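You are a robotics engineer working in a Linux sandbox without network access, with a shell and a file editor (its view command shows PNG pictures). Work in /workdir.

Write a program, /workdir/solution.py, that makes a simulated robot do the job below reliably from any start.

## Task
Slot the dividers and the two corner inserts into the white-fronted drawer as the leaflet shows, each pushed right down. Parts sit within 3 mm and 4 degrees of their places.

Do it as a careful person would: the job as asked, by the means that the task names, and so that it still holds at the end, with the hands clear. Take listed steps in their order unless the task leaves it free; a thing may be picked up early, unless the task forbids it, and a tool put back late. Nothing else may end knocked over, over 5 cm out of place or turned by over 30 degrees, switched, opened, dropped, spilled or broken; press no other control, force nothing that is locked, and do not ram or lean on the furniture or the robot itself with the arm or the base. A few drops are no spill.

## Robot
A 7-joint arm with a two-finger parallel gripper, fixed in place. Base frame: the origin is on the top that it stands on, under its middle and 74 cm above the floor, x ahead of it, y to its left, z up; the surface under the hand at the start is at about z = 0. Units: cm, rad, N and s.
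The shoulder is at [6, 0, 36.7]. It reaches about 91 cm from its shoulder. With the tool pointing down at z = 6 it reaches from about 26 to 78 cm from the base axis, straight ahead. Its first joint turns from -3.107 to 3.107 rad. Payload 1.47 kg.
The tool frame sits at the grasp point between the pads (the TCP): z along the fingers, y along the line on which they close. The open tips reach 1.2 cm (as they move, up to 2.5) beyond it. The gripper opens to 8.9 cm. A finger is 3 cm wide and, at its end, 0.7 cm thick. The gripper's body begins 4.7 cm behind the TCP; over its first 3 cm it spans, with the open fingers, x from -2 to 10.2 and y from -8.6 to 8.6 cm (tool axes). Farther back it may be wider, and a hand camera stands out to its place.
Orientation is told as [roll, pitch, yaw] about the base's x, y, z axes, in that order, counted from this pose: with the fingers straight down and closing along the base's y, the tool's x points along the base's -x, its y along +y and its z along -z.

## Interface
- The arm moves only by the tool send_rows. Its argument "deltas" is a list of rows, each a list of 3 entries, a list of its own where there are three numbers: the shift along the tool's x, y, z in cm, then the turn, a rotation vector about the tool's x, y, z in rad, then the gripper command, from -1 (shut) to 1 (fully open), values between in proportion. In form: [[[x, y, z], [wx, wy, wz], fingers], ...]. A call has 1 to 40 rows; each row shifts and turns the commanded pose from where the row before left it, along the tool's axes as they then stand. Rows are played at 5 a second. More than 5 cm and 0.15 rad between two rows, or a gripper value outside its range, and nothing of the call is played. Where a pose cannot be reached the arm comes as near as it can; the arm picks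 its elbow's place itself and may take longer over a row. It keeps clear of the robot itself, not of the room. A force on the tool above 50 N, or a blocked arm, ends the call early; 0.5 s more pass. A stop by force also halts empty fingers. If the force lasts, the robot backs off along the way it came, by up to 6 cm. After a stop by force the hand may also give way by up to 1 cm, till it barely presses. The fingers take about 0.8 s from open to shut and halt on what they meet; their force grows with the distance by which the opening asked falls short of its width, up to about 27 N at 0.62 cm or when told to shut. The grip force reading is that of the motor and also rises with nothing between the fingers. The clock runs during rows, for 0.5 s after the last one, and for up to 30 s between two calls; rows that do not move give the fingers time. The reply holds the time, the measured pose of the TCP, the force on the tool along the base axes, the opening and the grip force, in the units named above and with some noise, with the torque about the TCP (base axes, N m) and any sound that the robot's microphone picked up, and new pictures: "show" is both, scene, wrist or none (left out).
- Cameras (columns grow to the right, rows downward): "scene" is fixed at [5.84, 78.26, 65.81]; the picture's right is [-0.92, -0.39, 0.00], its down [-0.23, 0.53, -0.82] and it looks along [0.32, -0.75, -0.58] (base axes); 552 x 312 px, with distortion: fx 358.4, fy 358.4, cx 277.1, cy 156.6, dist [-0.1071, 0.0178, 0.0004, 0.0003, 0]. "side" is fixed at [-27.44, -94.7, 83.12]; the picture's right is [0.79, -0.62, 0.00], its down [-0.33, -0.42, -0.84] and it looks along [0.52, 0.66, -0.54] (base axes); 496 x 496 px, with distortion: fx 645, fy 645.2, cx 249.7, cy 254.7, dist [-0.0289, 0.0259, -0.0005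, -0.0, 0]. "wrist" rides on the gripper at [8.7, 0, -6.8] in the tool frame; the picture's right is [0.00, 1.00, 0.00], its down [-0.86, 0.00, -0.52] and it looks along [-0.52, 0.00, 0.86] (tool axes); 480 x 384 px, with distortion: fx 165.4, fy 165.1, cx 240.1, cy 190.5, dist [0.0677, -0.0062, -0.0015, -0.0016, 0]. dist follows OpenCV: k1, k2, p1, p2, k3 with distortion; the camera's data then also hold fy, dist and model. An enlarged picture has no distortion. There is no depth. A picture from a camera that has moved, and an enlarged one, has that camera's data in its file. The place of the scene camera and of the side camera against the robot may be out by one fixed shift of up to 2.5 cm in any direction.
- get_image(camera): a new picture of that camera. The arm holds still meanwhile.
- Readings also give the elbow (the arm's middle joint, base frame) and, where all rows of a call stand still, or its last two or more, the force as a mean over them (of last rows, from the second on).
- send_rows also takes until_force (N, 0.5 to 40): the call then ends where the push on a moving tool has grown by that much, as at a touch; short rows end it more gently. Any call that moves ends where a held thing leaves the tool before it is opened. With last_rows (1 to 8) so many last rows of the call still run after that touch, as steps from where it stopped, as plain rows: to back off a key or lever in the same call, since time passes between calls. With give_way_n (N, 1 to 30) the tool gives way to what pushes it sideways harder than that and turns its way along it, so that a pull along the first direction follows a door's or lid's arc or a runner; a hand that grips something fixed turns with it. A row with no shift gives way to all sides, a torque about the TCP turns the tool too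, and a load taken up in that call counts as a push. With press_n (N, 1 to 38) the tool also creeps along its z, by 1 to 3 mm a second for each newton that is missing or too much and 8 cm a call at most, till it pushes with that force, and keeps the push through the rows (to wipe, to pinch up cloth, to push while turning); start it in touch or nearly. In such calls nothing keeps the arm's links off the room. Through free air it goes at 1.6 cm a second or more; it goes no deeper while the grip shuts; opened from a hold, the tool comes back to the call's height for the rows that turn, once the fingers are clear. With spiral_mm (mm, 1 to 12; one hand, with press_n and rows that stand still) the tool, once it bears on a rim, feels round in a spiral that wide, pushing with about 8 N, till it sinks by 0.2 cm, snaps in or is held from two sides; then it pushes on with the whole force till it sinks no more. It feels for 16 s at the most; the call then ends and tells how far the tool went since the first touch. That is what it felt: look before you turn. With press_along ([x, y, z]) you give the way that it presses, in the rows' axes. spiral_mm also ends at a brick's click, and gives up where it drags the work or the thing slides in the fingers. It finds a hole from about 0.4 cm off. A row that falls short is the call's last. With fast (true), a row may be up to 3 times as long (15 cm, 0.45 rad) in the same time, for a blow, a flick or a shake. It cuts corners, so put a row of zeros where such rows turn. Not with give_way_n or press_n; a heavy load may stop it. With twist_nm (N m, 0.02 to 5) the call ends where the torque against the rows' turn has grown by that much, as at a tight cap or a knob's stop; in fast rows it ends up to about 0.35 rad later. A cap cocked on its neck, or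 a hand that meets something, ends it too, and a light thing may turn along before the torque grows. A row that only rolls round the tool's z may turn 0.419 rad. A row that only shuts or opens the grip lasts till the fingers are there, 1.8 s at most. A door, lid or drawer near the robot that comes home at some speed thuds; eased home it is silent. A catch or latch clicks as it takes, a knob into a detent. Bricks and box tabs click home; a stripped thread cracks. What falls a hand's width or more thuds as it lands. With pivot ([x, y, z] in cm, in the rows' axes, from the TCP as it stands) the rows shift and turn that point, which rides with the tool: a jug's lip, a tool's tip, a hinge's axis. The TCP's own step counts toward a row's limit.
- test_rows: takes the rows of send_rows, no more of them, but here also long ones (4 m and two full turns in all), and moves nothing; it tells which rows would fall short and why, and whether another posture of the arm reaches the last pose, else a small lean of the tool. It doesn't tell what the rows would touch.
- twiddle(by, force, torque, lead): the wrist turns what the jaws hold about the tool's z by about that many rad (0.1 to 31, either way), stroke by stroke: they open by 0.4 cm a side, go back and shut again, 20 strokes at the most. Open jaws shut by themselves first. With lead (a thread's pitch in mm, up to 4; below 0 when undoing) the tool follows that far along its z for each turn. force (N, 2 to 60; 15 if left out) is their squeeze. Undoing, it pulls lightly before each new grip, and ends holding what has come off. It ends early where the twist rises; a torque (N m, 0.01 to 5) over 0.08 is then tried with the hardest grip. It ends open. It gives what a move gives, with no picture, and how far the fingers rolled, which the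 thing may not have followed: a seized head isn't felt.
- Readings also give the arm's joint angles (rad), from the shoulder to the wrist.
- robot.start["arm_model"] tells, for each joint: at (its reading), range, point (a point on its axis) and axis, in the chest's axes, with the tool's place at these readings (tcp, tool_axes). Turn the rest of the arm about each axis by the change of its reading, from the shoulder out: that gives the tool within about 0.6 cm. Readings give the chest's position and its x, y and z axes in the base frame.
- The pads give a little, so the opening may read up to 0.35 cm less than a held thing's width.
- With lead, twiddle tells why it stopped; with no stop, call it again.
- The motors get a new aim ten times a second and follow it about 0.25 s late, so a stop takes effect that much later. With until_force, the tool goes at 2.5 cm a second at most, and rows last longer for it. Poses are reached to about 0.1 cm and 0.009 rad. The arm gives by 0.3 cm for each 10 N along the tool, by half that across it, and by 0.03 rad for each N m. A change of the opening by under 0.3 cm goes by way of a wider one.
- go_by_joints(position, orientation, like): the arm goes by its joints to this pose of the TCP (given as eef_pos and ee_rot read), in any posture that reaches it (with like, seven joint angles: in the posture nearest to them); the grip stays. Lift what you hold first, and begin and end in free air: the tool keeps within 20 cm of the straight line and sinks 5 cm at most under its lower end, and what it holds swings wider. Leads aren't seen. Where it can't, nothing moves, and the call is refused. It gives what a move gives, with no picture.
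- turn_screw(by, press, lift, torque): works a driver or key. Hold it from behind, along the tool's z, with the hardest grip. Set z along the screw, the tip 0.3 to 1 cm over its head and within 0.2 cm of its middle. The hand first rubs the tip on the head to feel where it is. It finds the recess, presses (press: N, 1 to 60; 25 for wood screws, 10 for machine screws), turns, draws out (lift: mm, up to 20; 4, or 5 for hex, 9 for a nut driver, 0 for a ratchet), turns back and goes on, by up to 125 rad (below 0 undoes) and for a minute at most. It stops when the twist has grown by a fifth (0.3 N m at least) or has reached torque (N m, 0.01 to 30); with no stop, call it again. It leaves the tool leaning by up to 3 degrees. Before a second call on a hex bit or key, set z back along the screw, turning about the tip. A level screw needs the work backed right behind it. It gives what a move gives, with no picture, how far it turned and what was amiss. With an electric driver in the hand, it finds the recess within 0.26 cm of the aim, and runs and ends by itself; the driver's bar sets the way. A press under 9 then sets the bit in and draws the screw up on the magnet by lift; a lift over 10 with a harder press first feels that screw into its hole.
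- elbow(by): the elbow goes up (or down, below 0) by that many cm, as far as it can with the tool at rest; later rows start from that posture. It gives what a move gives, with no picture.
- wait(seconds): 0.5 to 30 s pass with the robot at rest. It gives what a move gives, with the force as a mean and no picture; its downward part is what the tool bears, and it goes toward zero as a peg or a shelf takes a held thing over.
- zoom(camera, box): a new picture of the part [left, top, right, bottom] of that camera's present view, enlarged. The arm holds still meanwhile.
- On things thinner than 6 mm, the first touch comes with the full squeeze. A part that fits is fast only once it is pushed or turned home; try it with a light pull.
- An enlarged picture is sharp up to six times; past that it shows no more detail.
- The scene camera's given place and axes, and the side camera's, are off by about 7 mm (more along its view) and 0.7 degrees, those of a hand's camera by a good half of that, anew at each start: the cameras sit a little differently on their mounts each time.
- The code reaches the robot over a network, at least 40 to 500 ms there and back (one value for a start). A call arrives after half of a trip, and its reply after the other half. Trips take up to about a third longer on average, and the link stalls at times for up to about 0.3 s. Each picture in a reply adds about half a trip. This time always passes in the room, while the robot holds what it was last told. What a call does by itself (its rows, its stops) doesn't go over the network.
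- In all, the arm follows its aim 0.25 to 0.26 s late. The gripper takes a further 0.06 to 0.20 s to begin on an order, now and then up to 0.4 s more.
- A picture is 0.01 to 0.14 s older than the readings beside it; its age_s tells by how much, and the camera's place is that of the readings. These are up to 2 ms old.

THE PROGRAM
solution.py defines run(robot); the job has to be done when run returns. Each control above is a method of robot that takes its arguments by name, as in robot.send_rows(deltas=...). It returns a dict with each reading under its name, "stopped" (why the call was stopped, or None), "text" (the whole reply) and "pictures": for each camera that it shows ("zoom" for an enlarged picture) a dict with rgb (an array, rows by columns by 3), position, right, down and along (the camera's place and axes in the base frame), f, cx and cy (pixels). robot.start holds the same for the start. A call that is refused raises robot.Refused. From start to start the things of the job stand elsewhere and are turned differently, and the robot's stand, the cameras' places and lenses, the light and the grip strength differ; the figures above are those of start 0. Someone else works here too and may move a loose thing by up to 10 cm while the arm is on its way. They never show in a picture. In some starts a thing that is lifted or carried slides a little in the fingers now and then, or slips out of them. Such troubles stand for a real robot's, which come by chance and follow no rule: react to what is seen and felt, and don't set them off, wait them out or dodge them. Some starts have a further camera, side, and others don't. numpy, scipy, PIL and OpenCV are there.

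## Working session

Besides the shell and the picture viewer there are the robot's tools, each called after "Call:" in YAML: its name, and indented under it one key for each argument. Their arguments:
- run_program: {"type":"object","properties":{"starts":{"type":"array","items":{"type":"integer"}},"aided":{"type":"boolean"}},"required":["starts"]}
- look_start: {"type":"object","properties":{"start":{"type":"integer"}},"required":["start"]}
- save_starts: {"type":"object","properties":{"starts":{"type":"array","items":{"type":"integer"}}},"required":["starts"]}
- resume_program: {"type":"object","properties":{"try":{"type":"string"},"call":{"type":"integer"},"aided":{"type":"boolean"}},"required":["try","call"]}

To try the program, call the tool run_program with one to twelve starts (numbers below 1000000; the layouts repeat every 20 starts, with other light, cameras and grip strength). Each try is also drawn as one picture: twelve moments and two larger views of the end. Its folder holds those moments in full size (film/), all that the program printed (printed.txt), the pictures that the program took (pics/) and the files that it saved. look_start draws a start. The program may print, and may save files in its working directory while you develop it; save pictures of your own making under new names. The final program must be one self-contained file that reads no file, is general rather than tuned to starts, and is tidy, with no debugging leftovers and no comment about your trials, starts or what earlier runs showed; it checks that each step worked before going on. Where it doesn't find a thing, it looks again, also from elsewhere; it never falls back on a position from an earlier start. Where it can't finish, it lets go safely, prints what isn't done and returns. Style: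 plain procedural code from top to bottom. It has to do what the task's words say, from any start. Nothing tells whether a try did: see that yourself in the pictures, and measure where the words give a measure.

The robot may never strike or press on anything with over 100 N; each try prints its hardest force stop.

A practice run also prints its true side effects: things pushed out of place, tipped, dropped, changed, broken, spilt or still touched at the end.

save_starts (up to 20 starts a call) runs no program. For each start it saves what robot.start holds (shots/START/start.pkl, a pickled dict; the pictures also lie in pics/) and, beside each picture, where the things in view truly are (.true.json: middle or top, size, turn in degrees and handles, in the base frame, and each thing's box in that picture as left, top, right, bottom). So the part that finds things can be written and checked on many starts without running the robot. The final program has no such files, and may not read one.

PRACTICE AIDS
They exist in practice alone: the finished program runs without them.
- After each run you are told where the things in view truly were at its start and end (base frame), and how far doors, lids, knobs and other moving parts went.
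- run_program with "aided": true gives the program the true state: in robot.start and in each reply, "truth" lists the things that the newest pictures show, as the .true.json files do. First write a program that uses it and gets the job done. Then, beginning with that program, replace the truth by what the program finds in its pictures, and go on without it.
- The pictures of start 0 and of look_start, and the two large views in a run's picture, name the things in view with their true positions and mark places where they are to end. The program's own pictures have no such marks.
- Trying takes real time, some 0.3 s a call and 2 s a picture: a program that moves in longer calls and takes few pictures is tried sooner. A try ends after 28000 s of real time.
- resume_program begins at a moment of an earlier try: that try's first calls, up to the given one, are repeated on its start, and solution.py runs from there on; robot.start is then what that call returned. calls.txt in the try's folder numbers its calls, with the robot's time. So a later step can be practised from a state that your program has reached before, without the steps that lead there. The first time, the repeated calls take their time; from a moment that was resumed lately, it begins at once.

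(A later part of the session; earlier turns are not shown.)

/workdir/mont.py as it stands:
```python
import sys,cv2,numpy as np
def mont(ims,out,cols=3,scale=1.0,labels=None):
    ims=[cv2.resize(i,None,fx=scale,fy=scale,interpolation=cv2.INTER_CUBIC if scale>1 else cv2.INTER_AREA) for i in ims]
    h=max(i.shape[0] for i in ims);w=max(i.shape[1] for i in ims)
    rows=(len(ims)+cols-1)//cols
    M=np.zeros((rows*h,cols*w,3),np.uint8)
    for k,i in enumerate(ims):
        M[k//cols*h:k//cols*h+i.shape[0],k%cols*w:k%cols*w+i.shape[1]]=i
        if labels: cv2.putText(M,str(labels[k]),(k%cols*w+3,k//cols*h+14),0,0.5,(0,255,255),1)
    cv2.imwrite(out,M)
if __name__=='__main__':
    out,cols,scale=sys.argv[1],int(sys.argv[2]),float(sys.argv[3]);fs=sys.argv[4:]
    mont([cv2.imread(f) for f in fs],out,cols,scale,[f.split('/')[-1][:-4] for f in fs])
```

```bash
cd /workdir; for s in 0 9; do echo == $s; head -22 runs/011_start$s/log.txt | tr -s ' ' | cut -c1-170; done;  echo == 15; cat runs/011_start15/log.txt | tr -s ' ' | sed 's/the push on the tool.*grown//' | cut -c1-150
```

```text
== 0
drawer [34.32 1.99 0.92] [ 0. 0. -0.01] 0.94 [-0.54 0.04 -0.37] [ 0.09 0.1 -0.25]
0 lengthwise 50.6 hover [ 0.03 -0.02 -0.02] [ 0. 0. -0.05] 0.84 ([33.5, 24.8, 3.7], 0.0, 0)
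BLOCKED
1 lengthwise 59.0 hover [ 0.04 -0. -0. ] [ 0. 0. -0.03] 0.81 ([33.5, 30.0, 3.7], 0.0, 0)
BLOCKED
2 lengthwise 66.7 hover [ 0.05 0.01 -0.02] [ 0. 0. -0.03] 0.79 ([33.5, 35.2, 3.7], 0.0, 0)
BLOCKED
3 long 76.0 hover [ 0.02 -0.02 -0.01] [0. 0. 0.13] 0.89 ([33.5, -20.8, 3.7], 0.0, 0)
BLOCKED
4 medium 83.9 hover [ 0.02 -0.01 -0. ] [0. 0. 0.09] 0.81 ([26.7, -26.0, 3.7], 0.0, 0)
BLOCKED
5 medium 92.3 hover [ 0. -0.01 -0. ] [0. 0. 0.08] 0.81 ([26.7, -31.2, 3.7], 0.0, 0)
BLOCKED
6 short 99.9 hover [-0. 0.03 -0. ] [0. 0. 0.07] 0.62 ([44.0, -26.0, 3.7], 0.0, 0)
BLOCKED
7 short 107.7 hover [-0.01 0.03 -0.01] [0. 0. 0.28] 0.78 ([44.0, -31.2, 3.7], 0.0, 0)
BLOCKED
8 teal 115.6 hover [-0.16 -1.06 -0.74] [ 0. 0. -0.04] 0.54 ([42.2, -37.8, 4.0], 118.0, 0)
BLOCKED
9 white 127.5 hover [0. 0. 0.] [0. 0. 0.] 0.0 ([44.9, 40.7, 4.0], -102.0, 0)
BLOCKED
== 9
drawer [34.36 1.99 0.9 ] [0. 0. 0.04] 0.97 [-0.26 -0.05 -0.54] [0.13 0.48 0.19]
0 lengthwise 37.8 hover [ 0.03 0.05 -0.05] [0. 0. 0.01] 0.67 ([33.5, 24.8, 3.7], 0.0, 0)
BLOCKED
1 lengthwise 41.8 hover [-0. 0.03 -0.05] [ 0. 0. -0.02] 0.79 ([33.5, 30.0, 3.7], 0.0, 0)
BLOCKED
2 lengthwise 46.6 hover [ 0.03 0.05 -0.1 ] [0. 0. 0.01] 0.87 ([33.5, 35.2, 3.7], 0.0, 0)
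BLOCKED
3 long 54.0 hover [ 0.13 -0.01 0. ] [0. 0. 0.02] 0.64 ([33.5, -20.8, 3.7], 0.0, 0)
 above: drawer moved [0.01 0.02] 0.07 0.87 in hand err (array([-0.08, 0.05, 0.04]), 0)
 74.2 stop [40.41, 4.43, 11.8] F [-0.8, -0.8, -1.2] T [0.01, 0.04, -0.09] op 0.59 uf 2 stopped in row 7: the force on the tool changed by []
 entry False [ 0.08 0.05 -6.55] [ 5. 0. -4.] [0.13 0.04 0.75]
 78.1 stop [40.35, 4.33, 6.38] F [-1.3, 0.2, 0.7] T [-0.1, -0.02, -0.19] op 0.59 uf 4 stopped in row 16: the force on the tool changed b []
 down 4 False 0.03
 84.5 stop [40.4, 4.37, 9.62] F [-0.7, 0.5, 1.1] T [0.03, 0.01, 0.03] op 0.01 uf 8 stopped in row 6: the force on the tool changed by []
 pushed -0.01 ([40.3, 1.9, 4.5], 90.0, 0) [40.37 2.02 4.45]
4 medium 93.8 hover [0.02 0.05 0. ] [ 0. 0. -0.03] 0.71 ([26.7, -26.0, 3.7], 0.0, 0)
LOST 0.63 0.63
 lies [([30.6, -20.1, 2.2], -14.0, 90), ([26.7, -31.2, 3.7], 0.0, 0)]
5 medium 119.8 hover [ 0.08 -0. 0.01] [ 0. 0. -0.1] 0.61 ([26.7, -31.2, 3.7], 0.0, 0)
 above: drawer moved [-0.04 0.02] 0.03 0.69 in hand err (array([-0.05, -0.05, 0.08]), 0)
 entry True [ 0.01 0.05 -6.67] [1. 3. 3.] [0. 0.06 1.1 ]
 143.7 stop [28.4, -3.08, 6.41] F [0.4, -0.2, -0.3] T [0.0, -0.02, -0.04] op 0.6 uf 4 stopped in row 14: the force on the tool changed b []
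== 15
drawer [34.34 -8.06 0.86] [ 0. 0. -0.] 0.97 [ 0.32 0.02 -0.45] [ 0. -0.01 0.17]
0 lengthwise 47.3 hover [ 0.02 -0.06 -0.02] [ 0. 0. -0.09] 0.9 ([33.5, 14.8, 3.7], 0.0, 0)
 above: drawer moved [-0. 0.01] -0.03 0.95 in hand err (array([ 0. , -0.03, 0. ]), 0)
 entry True [ 0.03 -0.08 -6.54] [ 2. 1. -5.] [ 0.05 -0.05 1.24]
 69.8 stop [34.51, -15.5, 6.59] F [-0.3, 0.4, -0.4] T [0.03, 0.09, 0.0] op 0.6 uf 4 stopped in row 14: the force on the tool changed b []
 down 4 False 0.08
 76.7 stop [34.45, -15.47, 9.63] F [-0.9, 0.4, 0.5] T [-0.02, 0.01, 0.02] op 0.0 uf 8 stopped in row 6: the force on the tool changed by []
 pushed 0.04 ([34.4, -15.5, 4.5], 0.0, 0) [ 34.33 -15.55 4.41]
1 lengthwise 82.1 hover [ 0.03 -0.05 -0.02] [ 0. 0. -0.13] 0.89 ([33.5, 20.0, 3.7], 0.0, 0)
 above: drawer moved [-0.02 -0.02] -0.03 0.93 in hand err (array([-0.04, 0.04, 0.06]), 0)
 100.6 stop [34.55, -8.04, 11.92] F [-0.5, 0.1, -0.5] T [0.04, 0.01, -0.01] op 0.62 uf 2 stopped in row 8: the force on the tool changed by []
 entry False [ 0.09 -0.05 -6.56] [-1. -1. -3.] [ 0.2 -0.03 0.79]
 104.5 stop [34.46, -8.04, 6.57] F [-1.0, 0.4, -0.2] T [0.0, 0.02, -0.04] op 0.62 uf 4 stopped in row 15: the force on the tool changed b []
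 down 4 False 0.06
 111.6 stop [34.47, -8.04, 9.65] F [0.1, 0.2, 1.6] T [0.0, 0.0, 0.0] op 0.0 uf 8 stopped in row 6: the force on the tool changed by []
 pushed 0.06 ([34.4, -8.0, 4.5], 0.0, 0) [34.31 -8.07 4.41]
2 lengthwise 116.6 hover [ 0.06 -0.07 -0. ] [ 0. 0. -0.03] 0.88 ([33.5, 25.2, 3.7], 0.0, 0)
 above: drawer moved [-0.01 0. ] -0.03 0.94 in hand err (array([-0.06, 0.05, 0.05]), 0)
 entry True [ 0.06 -0.09 -6.59] [ 0. 0. -1.] [-0. -0.08 1.22]
 141.0 stop [34.33, -0.53, 6.54] F [0.8, 0.4, -0.4] T [0.02, 0.01, 0.0] op 0.6 uf 4 stopped in row 14: the force on the tool changed b []
 down 4 False -0.0
 148.1 stop [34.56, -0.55, 9.64] F [0.4, -0.1, 2.1] T [0.01, -0.02, -0.01] op 0.0 uf 8 stopped in row 6: the force on the tool passed its []
 pushed 0.05 ([34.3, -0.5, 4.5], 0.0, 0) [34.31 -0.57 4.41]
3 long 156.1 hover [ 0.06 -0.1 0.09] [ 0. 0. -0.19] 0.79 ([33.5, -30.8, 3.7], 0.0, 0)
 above: drawer moved [0.03 0.05] -0.05 0.82 in hand err (array([-0.06, -0.01, 0.1 ]), 0)
 entry True [-0.05 0.11 -6.48] [4. 2. 1.] [0.06 0.01 1.2 ]
 181.5 stop [40.34, -5.44, 6.56] F [-0.4, -0.1, -0.2] T [-0.04, 0.02, -0.01] op 0.59 uf 4 stopped in row 14: the force on the tool changed b []
 down 4 False 0.18
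 188.7 stop [40.35, -5.59, 9.63] F [-0.1, 0.1, 1.0] T [0.0, 0.03, -0.01] op 0.0 uf 8 stopped in row 6: the force on the tool changed by []
 pushed 0.04 ([40.3, -8.0, 4.5], 90.0, 0) [40.34 -8.02 4.41]
4 medium 198.9 hover [ 0.04 -0.1 0.02] [ 0. 0. -0.47] 0.79 ([26.7, -36.0, 3.7], 0.0, 0)
 above: drawer moved [-0.04 -0.01] -0.07 0.61 in hand err (array([-0.1 , 0.05, 0.19]), 5)
 entry True [ 0.01 -0.02 -6.62] [-5. 4. -2.] [0.13 0.02 1.15]
 224.8 stop [34.27, -2.95, 9.11] F [1.0, 1.1, -4.4] T [-0.05, 0.0, -0.08] op 0.58 uf 4 stopped in row 8: the force on the tool changed by []
 down 4 False 2.55
 227.4 stop [34.27, -2.89, 6.52] F [0.3, -1.1, -0.3] T [-0.01, 0.03, 0.01] op 0.58 uf 8 stopped in row 9: the force on the tool changed by []
 down 8 False -0.04
 234.9 stop [34.36, -2.9, 9.63] F [-0.4, 0.2, 2.4] T [0.02, -0.04, 0.0] op 0.0 uf 8 stopped in row 6: the force on the tool changed by []
 pushed 0.04 ([34.3, -0.9, 4.5], -90.0, 0) [34.31 -0.97 4.41]
5 medium 241.0 hover [ 0.05 -0.11 0.01] [ 0. 0. -0.51] 0.8 ([26.7, -41.2, 3.7], 0.0, 0)
 above: drawer moved [ 0.11 -0.03] -0.19 0.8 in hand err (array([-0.04, 0.02, 0.01]), 0)
 entry True [-0.05 -0.02 -6.66] [-2. 2. -6.] [-0.07 -0.06 1.16]
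 265.3 stop [28.33, -13.13, 6.52] F [0.5, 0.8, 0.1] T [-0.04, 0.01, 0.0] op 0.6 uf 4 stopped in row 14: the force on the tool changed b []
 down 4 False 0.06
 272.8 stop [28.39, -13.18, 9.63] F [0.2, -0.1, 1.1] T [-0.04, -0.01, 0.02] op 0.0 uf 8 stopped in row 6: the force on the tool changed by []
 pushed 0.04 ([28.3, -15.1, 4.5], 90.0, 0) [ 28.39 -15.09 4.41]
6 short 283.1 hover [ 0.05 -0.09 0.01] [ 0. 0. -0.98] 0.75 ([44.0, -36.0, 3.7], 0.0, 0)
 above: drawer moved [-0.12 0.06] 0.02 0.82 in hand err (array([-0.03, -0. , -0. ]), 1)
 entry True [-0.02 -0.02 -6.56] [-2. -3. 0.] [0.03 0.02 1.19]
 306.9 stop [28.33, 3.17, 7.45] F [0.1, 0.0, -0.2] T [0.01, 0.01, -0.03] op 0.59 uf 4 stopped in row 12: the force on the tool changed b []
 down 4 False 0.93
 308.7 stop [28.32, 3.21, 6.56] F [-0.7, 0.5, -0.1] T [0.0, 0.01, 0.01] op 0.59 uf 8 stopped in row 4: the force on the tool changed by []
 down 8 False 0.04
 317.4 stop [28.35, 3.24, 9.64] F [-0.5, -0.3, 1.7] T [0.01, 0.0, 0.0] op 0.01 uf 8 stopped in row 6: the force on the tool changed by []
 pushed 0.05 ([28.3, 2.8, 4.5], -90.0, 0) [28.29 2.8 4.41]
7 short 323.9 hover [ 0.06 -0.11 0.01] [ 0. 0. -0.94] 0.78 ([44.0, -41.2, 3.7], 0.0, 0)
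 above: drawer moved [ 0.07 -0.07] 0.11 0.68 in hand err (array([-0.05, 0.06, 0.15]), 0)
 entry True [-0.03 0.01 -6.52] [ 2. 3. -1.] [ 0. -0.04 1.25]
 347.1 stop [34.38, -19.25, 8.23] F [-0.6, 1.6, -0.4] T [0.06, -0.02, -0.07] op 0.62 uf 4 stopped in row 10: the force on the tool changed b []
 down 4 False 1.81
 349.2 stop [34.35, -19.24, 6.63] F [-0.6, 0.4, -0.1] T [-0.03, 0.01, -0.03] op 0.62 uf 8 stopped in row 6: the force on the tool changed by []
 down 8 False 0.21
 356.5 stop [34.38, -19.39, 9.63] F [-1.1, 0.4, 1.7] T [0.0, -0.04, -0.04] op 0.0 uf 8 stopped in row 6: the force on the tool changed by []
 pushed 0.04 ([34.4, -18.8, 4.5], 90.0, 0) [ 34.38 -18.87 4.41]
8 teal 366.6 hover [-0.03 -0.06 -0.14] [ 0. 0. -0.19] 0.6 ([38.5, -48.2, 4.0], 0.0, 0)
 above: drawer moved [0.01 0.01] -0.05 0.82 in hand err (array([-0.01, 0.06, -0.1 ]), 0)
 entry True [ 0.03 -0.03 -6.73] [ 4. 1. -3.] [ 0.04 -0.02 1.18]
 down 4 True 2.87
 398.9 stop [43.55, -19.4, 10.31] F [0.0, 0.2, 1.7] T [-0.01, -0.03, -0.02] op 4.0 uf 8 stopped in row 11: the force on the tool changed b []
 pushed 0.06 ([43.6, -19.3, 4.8], 90.0, 0) [ 43.52 -19.46 4.76]
9 white 405.6 hover [-0.14 -0.25 -0.05] [0. 0. 0.02] 0.61 ([37.0, 31.5, 4.0], 47.0, 0)
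 above: drawer moved [-0.12 -0.03] -0.14 0.81 in hand err (array([ 0.35, 0.03, -0.03]), 1)
 429.5 stop [43.52, 3.3, 13.22] F [-0.5, 1.1, 0.4] T [-0.02, 0.03, -0.01] op 5.34 uf 2 stopped in row 8: the force on the tool changed by []
 entry False [-0.07 -0.02 -6.63] [-5. -2. -2.] [ 0.01 -0.09 0.66]
 435.1 stop [43.57, 3.31, 13.22] F [0.0, -0.1, 0.9] T [-0.04, -0.02, -0.02] op 5.34 uf 2 stopped in row 8: the force on the tool changed by []
 entry False [ 0.01 -0.11 -6.67] [-5. -2. -1.] [-0. -0.14 0.66]
 440.8 stop [43.47, 3.32, 12.82] F [0.6, 0.3, 1.5] T [-0.02, 0.01, 0.02] op 5.34 uf 2 stopped in row 9: the force on the tool changed by []
 entry False [-0.04 -0.11 -6.51] [-5. -2. -1.] [-0.01 -0.04 1.06]
 442.0 stop [43.52, 3.35, 12.81] F [-0.2, 0.5, 1.2] T [-0.09, 0.0, -0.01] op 5.34 uf 4 stopped in row 2: the force on the tool changed by []
 down 4 False 5.13
 443.4 stop [43.52, 3.36, 12.78] F [1.0, 1.0, -0.2] T [0.0, -0.07, 0.01] op 5.34 uf 8 stopped in row 3: the force on the tool changed by []
 down 8 False 5.1
 452.6 stop [43.52, 3.33, 10.31] F [-0.4, 0.7, 2.2] T [0.02, -0.01, 0.0] op 4.03 uf 8 stopped in row 17: the force on the tool changed b []
 pushed 0.06 ([43.5, 3.3, 4.8], -90.0, 0) [43.43 3.3 4.76]
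```

```bash
cd /workdir && ls && wc -l src/*.py drv1.py devlog.py dev.py && cat src/a_geo.py src/b_see.py
```

```text
V3.pkl
aided1.py
aided2.py
aided3.py
cal.pkl
col.pkl
common.py
dev.py
devlog.py
drv1.py
fitlib.py
kin.py
mont.py
pics
runs
shots
solution.py
src
start0
t1.py
t10.py
t2.py
t3.py
t4.py
t5.py
t6.py
t7.py
t8.py
t9.py
tl.py
v
x3.npy
  182 src/a_geo.py
  110 src/b_see.py
   67 src/c_find.py
   78 src/d_arm.py
   95 drv1.py
   29 devlog.py
   29 dev.py
  590 total
"""Fit the dividers and the corner inserts into the white-fronted drawer.

All things are found with the hand camera, by fitting models of the kit to its
pictures. Lengths are in cm. A pose is a 4 x 4 matrix. The drawer's frame has
its origin under the middle of the inside, on the board that it stands on, with
x away from the white front and z up.
"""
import cv2
import numpy as np
from scipy.ndimage import gaussian_filter1d, map_coordinates
from scipy.optimize import least_squares
from scipy.spatial.transform import Rotation

PI = np.pi
X, Y, Z = np.eye(3)

# The drawer, and about how high the top of its board is.
BOARD_TOP = 0.9
INNER_X, INNER_Y, WALL, RIM, FLOOR = 12.0, 15.0, 1.3, 7.0, 0.8
FRONT_X, FRONT_Y, FRONT_TOP = -15.0, 17.5, 8.2
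PITCH_X, PITCH_Y, GROOVE, GROOVE_DEPTH = 6.0, 7.5, 0.68, 0.6

# The parts. A divider's x runs along it, away from the end that goes into the wall.
THICK, HEIGHT = 0.6, 5.5
CUP = np.array([6.8, 5.4, 6.2])
DIVIDERS = {  # length, places of the notches, edge that they open to, colour
    "lengthwise": (24.9, (-6.0, 0.0, 6.0), 1, "orange"),
    "long": (30.9, (-7.5, 0.0, 7.5), -1, "walnut"),
    "medium": (16.8, (-0.45, 7.05), -1, "walnut"),
    "short": (9.3, (3.3,), -1, "walnut"),
}

# The leaflet's steps in their order: part, x and y of its middle, turn of its x.
LEAFLET = [
    ("lengthwise", 0.0, -7.5, 0.0),
    ("lengthwise", 0.0, 0.0, 0.0),
    ("lengthwise", 0.0, 7.5, 0.0),
    ("long", 6.0, 0.0, PI / 2),
    ("medium", 0.0, 7.05, -PI / 2),
    ("medium", -6.0, -7.05, PI / 2),
    ("short", -6.0, 10.8, -PI / 2),
    ("short", 0.0, -10.8, PI / 2),
    ("teal", 9.15, -11.4, PI / 2),
    ("white", 9.15, 11.4, -PI / 2),
]


# ---------------------------------------------------------------- poses

def pose(place=(0, 0, 0), turn=(0, 0, 0)):
    """Pose from a place and a rotation vector. Stacks of them give a stack."""
    place, turn = np.broadcast_arrays(np.asarray(place, float), np.asarray(turn, float))
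    T = np.zeros(place.shape[:-1] + (4, 4))
    T[..., :3, :3] = Rotation.from_rotvec(turn.copy()).as_matrix()
    T[..., :3, 3] = place
    T[..., 3, 3] = 1
    return T


def inv(T):
    return np.linalg.inv(T)


def carry(T, points):
    """Points given in the frame T, as seen from the frame that T is given in."""
    return np.asarray(points, float) @ np.swapaxes(T[..., :3, :3], -1, -2) + (
        T[:3, 3] if T.ndim == 2 else T[:, None, :3, 3])


def turn_of(T):
    return Rotation.from_matrix(T[:3, :3]).as_rotvec()


def unit(v):
    return v / (np.linalg.norm(v, axis=-1, keepdims=True) + 1e-12)


def hand_pose(place, yaw=0.0, pitch=0.0, roll=0.0):
    """Fingers down, camera toward yaw. At a pitch of 0.54 the camera looks straight down."""
    return pose(place, yaw * Z) @ pose(turn=PI * X) @ pose(turn=pitch * Y) @ pose(turn=roll * X)


# ---------------------------------------------------------------- shapes

def sample_edges(segments, step=0.6):
    """Points along segments (start, end, way toward the brighter side if known)."""
    points, along, bright = [], [], []
    for a, b, side in segments:
        a, b = np.array(a, float), np.array(b, float)
        n = max(2, int(np.linalg.norm(b - a) / step))
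        points += list(a + np.outer((np.arange(n) + 0.5) / n, b - a))
        along += [unit(b - a)] * n
        bright += [side] * n
    return dict(points=np.array(points), along=np.array(along), bright=np.array(bright, float))


def drawer_shape():
    a, b, none = INNER_X, INNER_Y, 0 * Z
    edges = [([FRONT_X, -16.5, FRONT_TOP], [FRONT_X, 16.5, FRONT_TOP], none),
             ([-a - WALL, -16.5, FRONT_TOP], [-a - WALL, 16.5, FRONT_TOP], none),
             ([a + WALL, -b, RIM], [a + WALL, b, RIM], none)]
    boxes = [([FRONT_X, -FRONT_Y, 0], [-a - WALL, FRONT_Y, FRONT_TOP]), ([-a, -b, 0], [a, b, FLOOR])]
    for s in (-1, 1):
        edges.append(([-a, s * (b + WALL), RIM], [a, s * (b + WALL), RIM], -s * Y))
        for out, run, half, span, pitch in ((s * X, Y, a, b, PITCH_Y), (s * Y, X, b, a, PITCH_X)):
            stops = [-span - WALL, -pitch, 0, pitch, span + WALL]
            for u0, u1 in zip(stops, stops[1:]):
                corners = np.array([half * out + (u0 + GROOVE / 2) * run,
                                    (half + WALL) * out + (u1 - GROOVE / 2) * run + RIM * Z])
                boxes.append((corners.min(0), corners.max(0)))
                edges.append((half * out + (max(u0, -span) + 0.8) * run + RIM * Z,
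                              half * out + (min(u1, span) - 0.8) * run + RIM * Z, none))
            corners = np.array([(half + GROOVE_DEPTH) * out - (span + WALL) * run,
                                (half + WALL) * out + (span + WALL) * run + RIM * Z])
            boxes.append((corners.min(0), corners.max(0)))
            for u in stops[1:-1]:
                for e in (-1, 1):
                    foot = half * out + (u + e * GROOVE / 2) * run
                    edges.append((foot + 1.6 * Z, foot + 6.0 * Z, e * run))
    return dict(sample_edges(edges), boxes=np.array(boxes, float))


def divider_shape(length, notches, side, colour):
    a, t, h, c, n = length / 2, THICK / 2, HEIGHT / 2, 0.3, GROOVE / 2
    outline = [(a - c, h), (a, h - c), (a, c - h), (a - c, -h), (c - a, -h), (-a, c - h), (-a, h - c), (c - a, h)]
    for u in notches:
        outline += [(u - n - 0.18, h), (u - n, h - 0.4), (u - n, 0), (u + n, 0), (u + n, h - 0.4), (u + n + 0.18, h)]
    edges = []
    for (u0, v0), (u1, v1) in zip(outline, outline[1:] + outline[:1]):
        edges.append(([u0, -t, side * v0], [u0, t, side * v0], 0 * Z))
        if np.hypot(u1 - u0, v1 - v0) > 0.75 or abs(v0) + abs(v1) == 0:
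            edges += [([u0, y, side * v0], [u1, y, side * v1], 0 * Z) for y in (-t, t)]
    stops = [-a - n, *notches, a + n]
    boxes = [([-a, -t, min(0, -side * h)], [a, t, max(0, -side * h)])]
    boxes += [([u0 + n, -t, min(0, side * h)], [u1 - n, t, max(0, side * h)]) for u0, u1 in zip(stops, stops[1:])]
    return dict(sample_edges(edges, 0.5), boxes=np.array(boxes, float), half=np.array([a, t, h]), colour=colour)


def cup_shape(colour):
    a, b, h = CUP / 2
    w, r = 0.25, 0.7
    edges, boxes = [], [([-a, -b, -h], [a, b, w - h])]
    for s in (-1, 1):
        for inset, z in ((0, h), (w, h), (0, -h)):
            edges.append(([r - a, s * (b - inset), z], [a - r, s * (b - inset), z], 0 * Z))
            edges.append(([s * (a - inset), r - b, z], [s * (a - inset), b - r, z], 0 * Z))
        for lo, hi in (([-a, s * (b - w), -h], [a, s * b, h]), ([s * (a - w), -b, -h], [s * a, b, h])):
            boxes.append((np.minimum(lo, hi), np.maximum(lo, hi)))
    return dict(sample_edges(edges, 0.35), boxes=np.array(boxes, float), half=CUP / 2, colour=colour)


SHAPES = {name: divider_shape(*sizes) for name, sizes in DIVIDERS.items()}
SHAPES.update(drawer=drawer_shape(), teal=cup_shape("teal"), white=cup_shape("white"))


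def tip_reach(opening):
    """How far the fingertips stand beyond the TCP."""
    return np.sqrt(5.5 ** 2 - (opening / 2 - 0.9) ** 2) - 3.0


def hand_boxes(opening):
    """The gripper and its camera as boxes in the tool's frame."""
    y, z = opening / 2, tip_reach(opening)
    boxes = [([-2.2, -5.4, -9.0], [2.2, 5.4, -4.7]), ([-4.2, -5.8, -17.0], [4.2, 5.8, -9.0]),
             ([6.9, -1.6, -10.5], [11.8, 1.6, -6.2])]
    for lo, hi in (([-1.55, y, z - 4.0], [1.55, y + 0.72, z]), ([-0.95, y, z - 4.0], [0.95, y + 1.3, z - 1.1]),
                   ([-1.6, y, z - 5.0], [1.6, y + 1.8, z - 3.9]), ([-1.6, y, z - 8.0], [1.6, y + 4.1, z - 5.0])):
        boxes += [(lo, hi), ([lo[0], -hi[1], lo[2]], [hi[0], -lo[1], hi[2]])]
    return np.array(boxes, float)


def ray_entry(eye, rays, T, boxes, shrink=0.0):
    """At what multiple of each ray it first enters one of the boxes of a body at T (inf if never)."""
    start = carry(inv(T), eye)
    rays = rays @ T[:3, :3]
    rays = np.where(np.abs(rays) < 1e-9, 1e-9, rays)
    first = np.full(len(rays), np.inf)
    for lo, hi in boxes:
        t0, t1 = (lo + shrink - start) / rays, (hi - shrink - start) / rays
        near, far = np.minimum(t0, t1).max(1), np.maximum(t0, t1).min(1)
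        first = np.where((near < far) & (near > 0), np.minimum(first, near), first)
    return first


# ---------------------------------------------------------------- pictures

def tool_of(reply):
    turn = Rotation.from_euler("xyz", reply["ee_rot"]).as_rotvec()
    return pose(reply["eef_pos"], turn) @ pose(turn=PI * Y)


def make_view(picture, reply, mount):
    """A hand camera picture with its geometry. mount corrects the camera's given pose."""
    given = np.eye(4)
    u, _, vt = np.linalg.svd(np.array([picture["right"], picture["down"], picture["along"]], float).T)
    given[:3, :3], given[:3, 3] = u @ vt, picture["position"]
    return dict(image=np.asarray(picture["rgb"], np.float32), given=given, camera=given @ mount,
                tool=tool_of(reply), opening=reply["opening"],
                f=np.array([picture["f"], picture.get("fy", picture["f"])]),
                centre=np.array([picture["cx"], picture["cy"]]), dist=picture.get("dist", np.zeros(5)))


def project(view, points, camera=None):
    """Pixels and depths of points in the base frame."""
    camera = view["camera"] if camera is None else camera
    q = (points - camera[:3, 3]) @ camera[:3, :3]
    depth = np.maximum(q[..., 2], 1e-3)
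    x, y = q[..., 0] / depth, q[..., 1] / depth
    k1, k2, p1, p2, _ = view["dist"]
    r2 = np.minimum(x * x + y * y, 5)
    gain = 1 + k1 * r2 + k2 * r2 * r2
    flat = np.stack([x * gain + 2 * p1 * x * y + p2 * (r2 + 2 * x * x),
                     y * gain + p1 * (r2 + 2 * y * y) + 2 * p2 * x * y], -1)
    return flat * view["f"] + view["centre"], depth


def in_sight(view, points, bodies):
    """Which points are hidden neither by the bodies (pose, boxes) nor by the hand."""
    eye = view["camera"][:3, 3]
    seen = ray_entry(eye, points - eye, view["tool"], hand_boxes(view["opening"]), -0.1) > 1
    for T, boxes in bodies:
        seen &= ray_entry(eye, points - eye, T, boxes, 0.04) > 1
    return seen


def find_edges(view, shape, T, bodies, reach):
    """Look for the shape's edges up to reach pixels from where the pose T puts them.

    Gives the numbers of the edge points in sight, the pixels found for them, the
    edges' normals in the picture and their strengths (0 where there is none).
    """
    points = carry(T, shape["points"])
    pixels, depth = project(view, points)
    along = project(view, points + 0.01 * shape["along"] @ T[:3, :3].T)[0] - pixels
    height, width = view["image"].shape[:2]
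    usable = (depth > 1) & np.all((pixels > reach + 3) & (pixels < np.array([width, height]) - reach - 4), 1)
    usable &= np.linalg.norm(along, axis=1) * depth / view["f"][0] > 0.003
    index = np.flatnonzero(usable)
    index = index[in_sight(view, points[index], bodies + [(T, shape["boxes"])])]
    pixels, along = pixels[index], unit(along[index])
    normal = along[:, ::-1] * [-1, 1]
    toward = project(view, points[index] + 0.01 * shape["bright"][index] @ T[:3, :3].T)[0] - pixels
    sign = np.sign((toward * normal).sum(1))[:, None]
    steps = np.arange(-reach - 1, reach + 1.01, 0.25)
    spots = (pixels[:, None, None] + steps[:, None] * normal[:, None, None]
             + np.array([-1, 0, 1])[:, None, None] * along[:, None, None])
    profile = np.stack([map_coordinates(view["image"][..., c], [spots[..., 1], spots[..., 0]], order=1).mean(1)
                        for c in range(3)], -1)
    slope = 4 * gaussian_filter1d(profile, 2.5, axis=1, order=1)[:, 3:-3]
    slope /= 20 + profile.mean((1, 2), keepdims=True)
    steps = steps[3:-3]
    size = np.sqrt((slope ** 2).mean(2))
    size = np.where(sign * slope.sum(2) < 0, 0, size)
    peak = (size[:, 1:-1] >= size[:, :-2]) & (size[:, 1:-1] > size[:, 2:])
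    k = 1 + np.argmax(peak * size[:, 1:-1] / (1 + (steps[1:-1] / reach) ** 2), 1)
    a, b, c = (size[np.arange(len(k)), k + d] for d in (-1, 0, 1))
    offset = steps[k] + 0.125 * (a - c) / np.minimum(a - 2 * b + c, -1e-9)
    return index, pixels + offset[:, None] * normal, normal, b * peak.any(1)


def fit_pose(views, shape, T, slack, bodies, reaches, mount_slack=None):
    """Move a shape from the pose T till its edges lie on those in the views.

    slack tells how far it may shift and turn along its own axes. With
    mount_slack the camera's mount is fitted too. Gives the pose and the share
    of the edges in sight that were matched.
    """
    slack = np.concatenate([slack, np.zeros(6) if mount_slack is None else mount_slack])
    free = slack > 0
    start, cameras, x, share = T, [view["camera"] for view in views], np.zeros(12), 0.0

    def unpack(values):
        x[free] = values
        return start @ pose(x[:3], x[3:6]), pose(x[6:9], x[9:])

    def misses(values):
        body, mount = unpack(values)
        points = carry(body, shape["points"])
        return np.concatenate([((project(view, points[index], camera @ mount)[0] - pixels) * normal).sum(1) * weight
                               for view, camera, (index, pixels, normal, weight) in zip(views, cameras, found)]
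                              + [0.3 * values / slack[free]])

    for reach in reaches:
        found = [find_edges(view, shape, T, bodies, reach) for view in views]
        found = [(index, pixels, normal, np.clip(size / 0.04 - 0.25, 0, 1)) for index, pixels, normal, size in found]
        result = least_squares(misses, x[free], loss="cauchy", f_scale=0.2 * reach, x_scale=slack[free], max_nfev=25)
        T, mount = unpack(result.x)
        for view, camera in zip(views, cameras):
            view["camera"] = camera @ mount
        weights = np.concatenate([weight for _, _, _, weight in found])
        share = np.sum((np.abs(result.fun[:len(weights)]) < 0.7 * weights) & (weights > 0.2)) / (len(weights) + 10)
    return T, share
```

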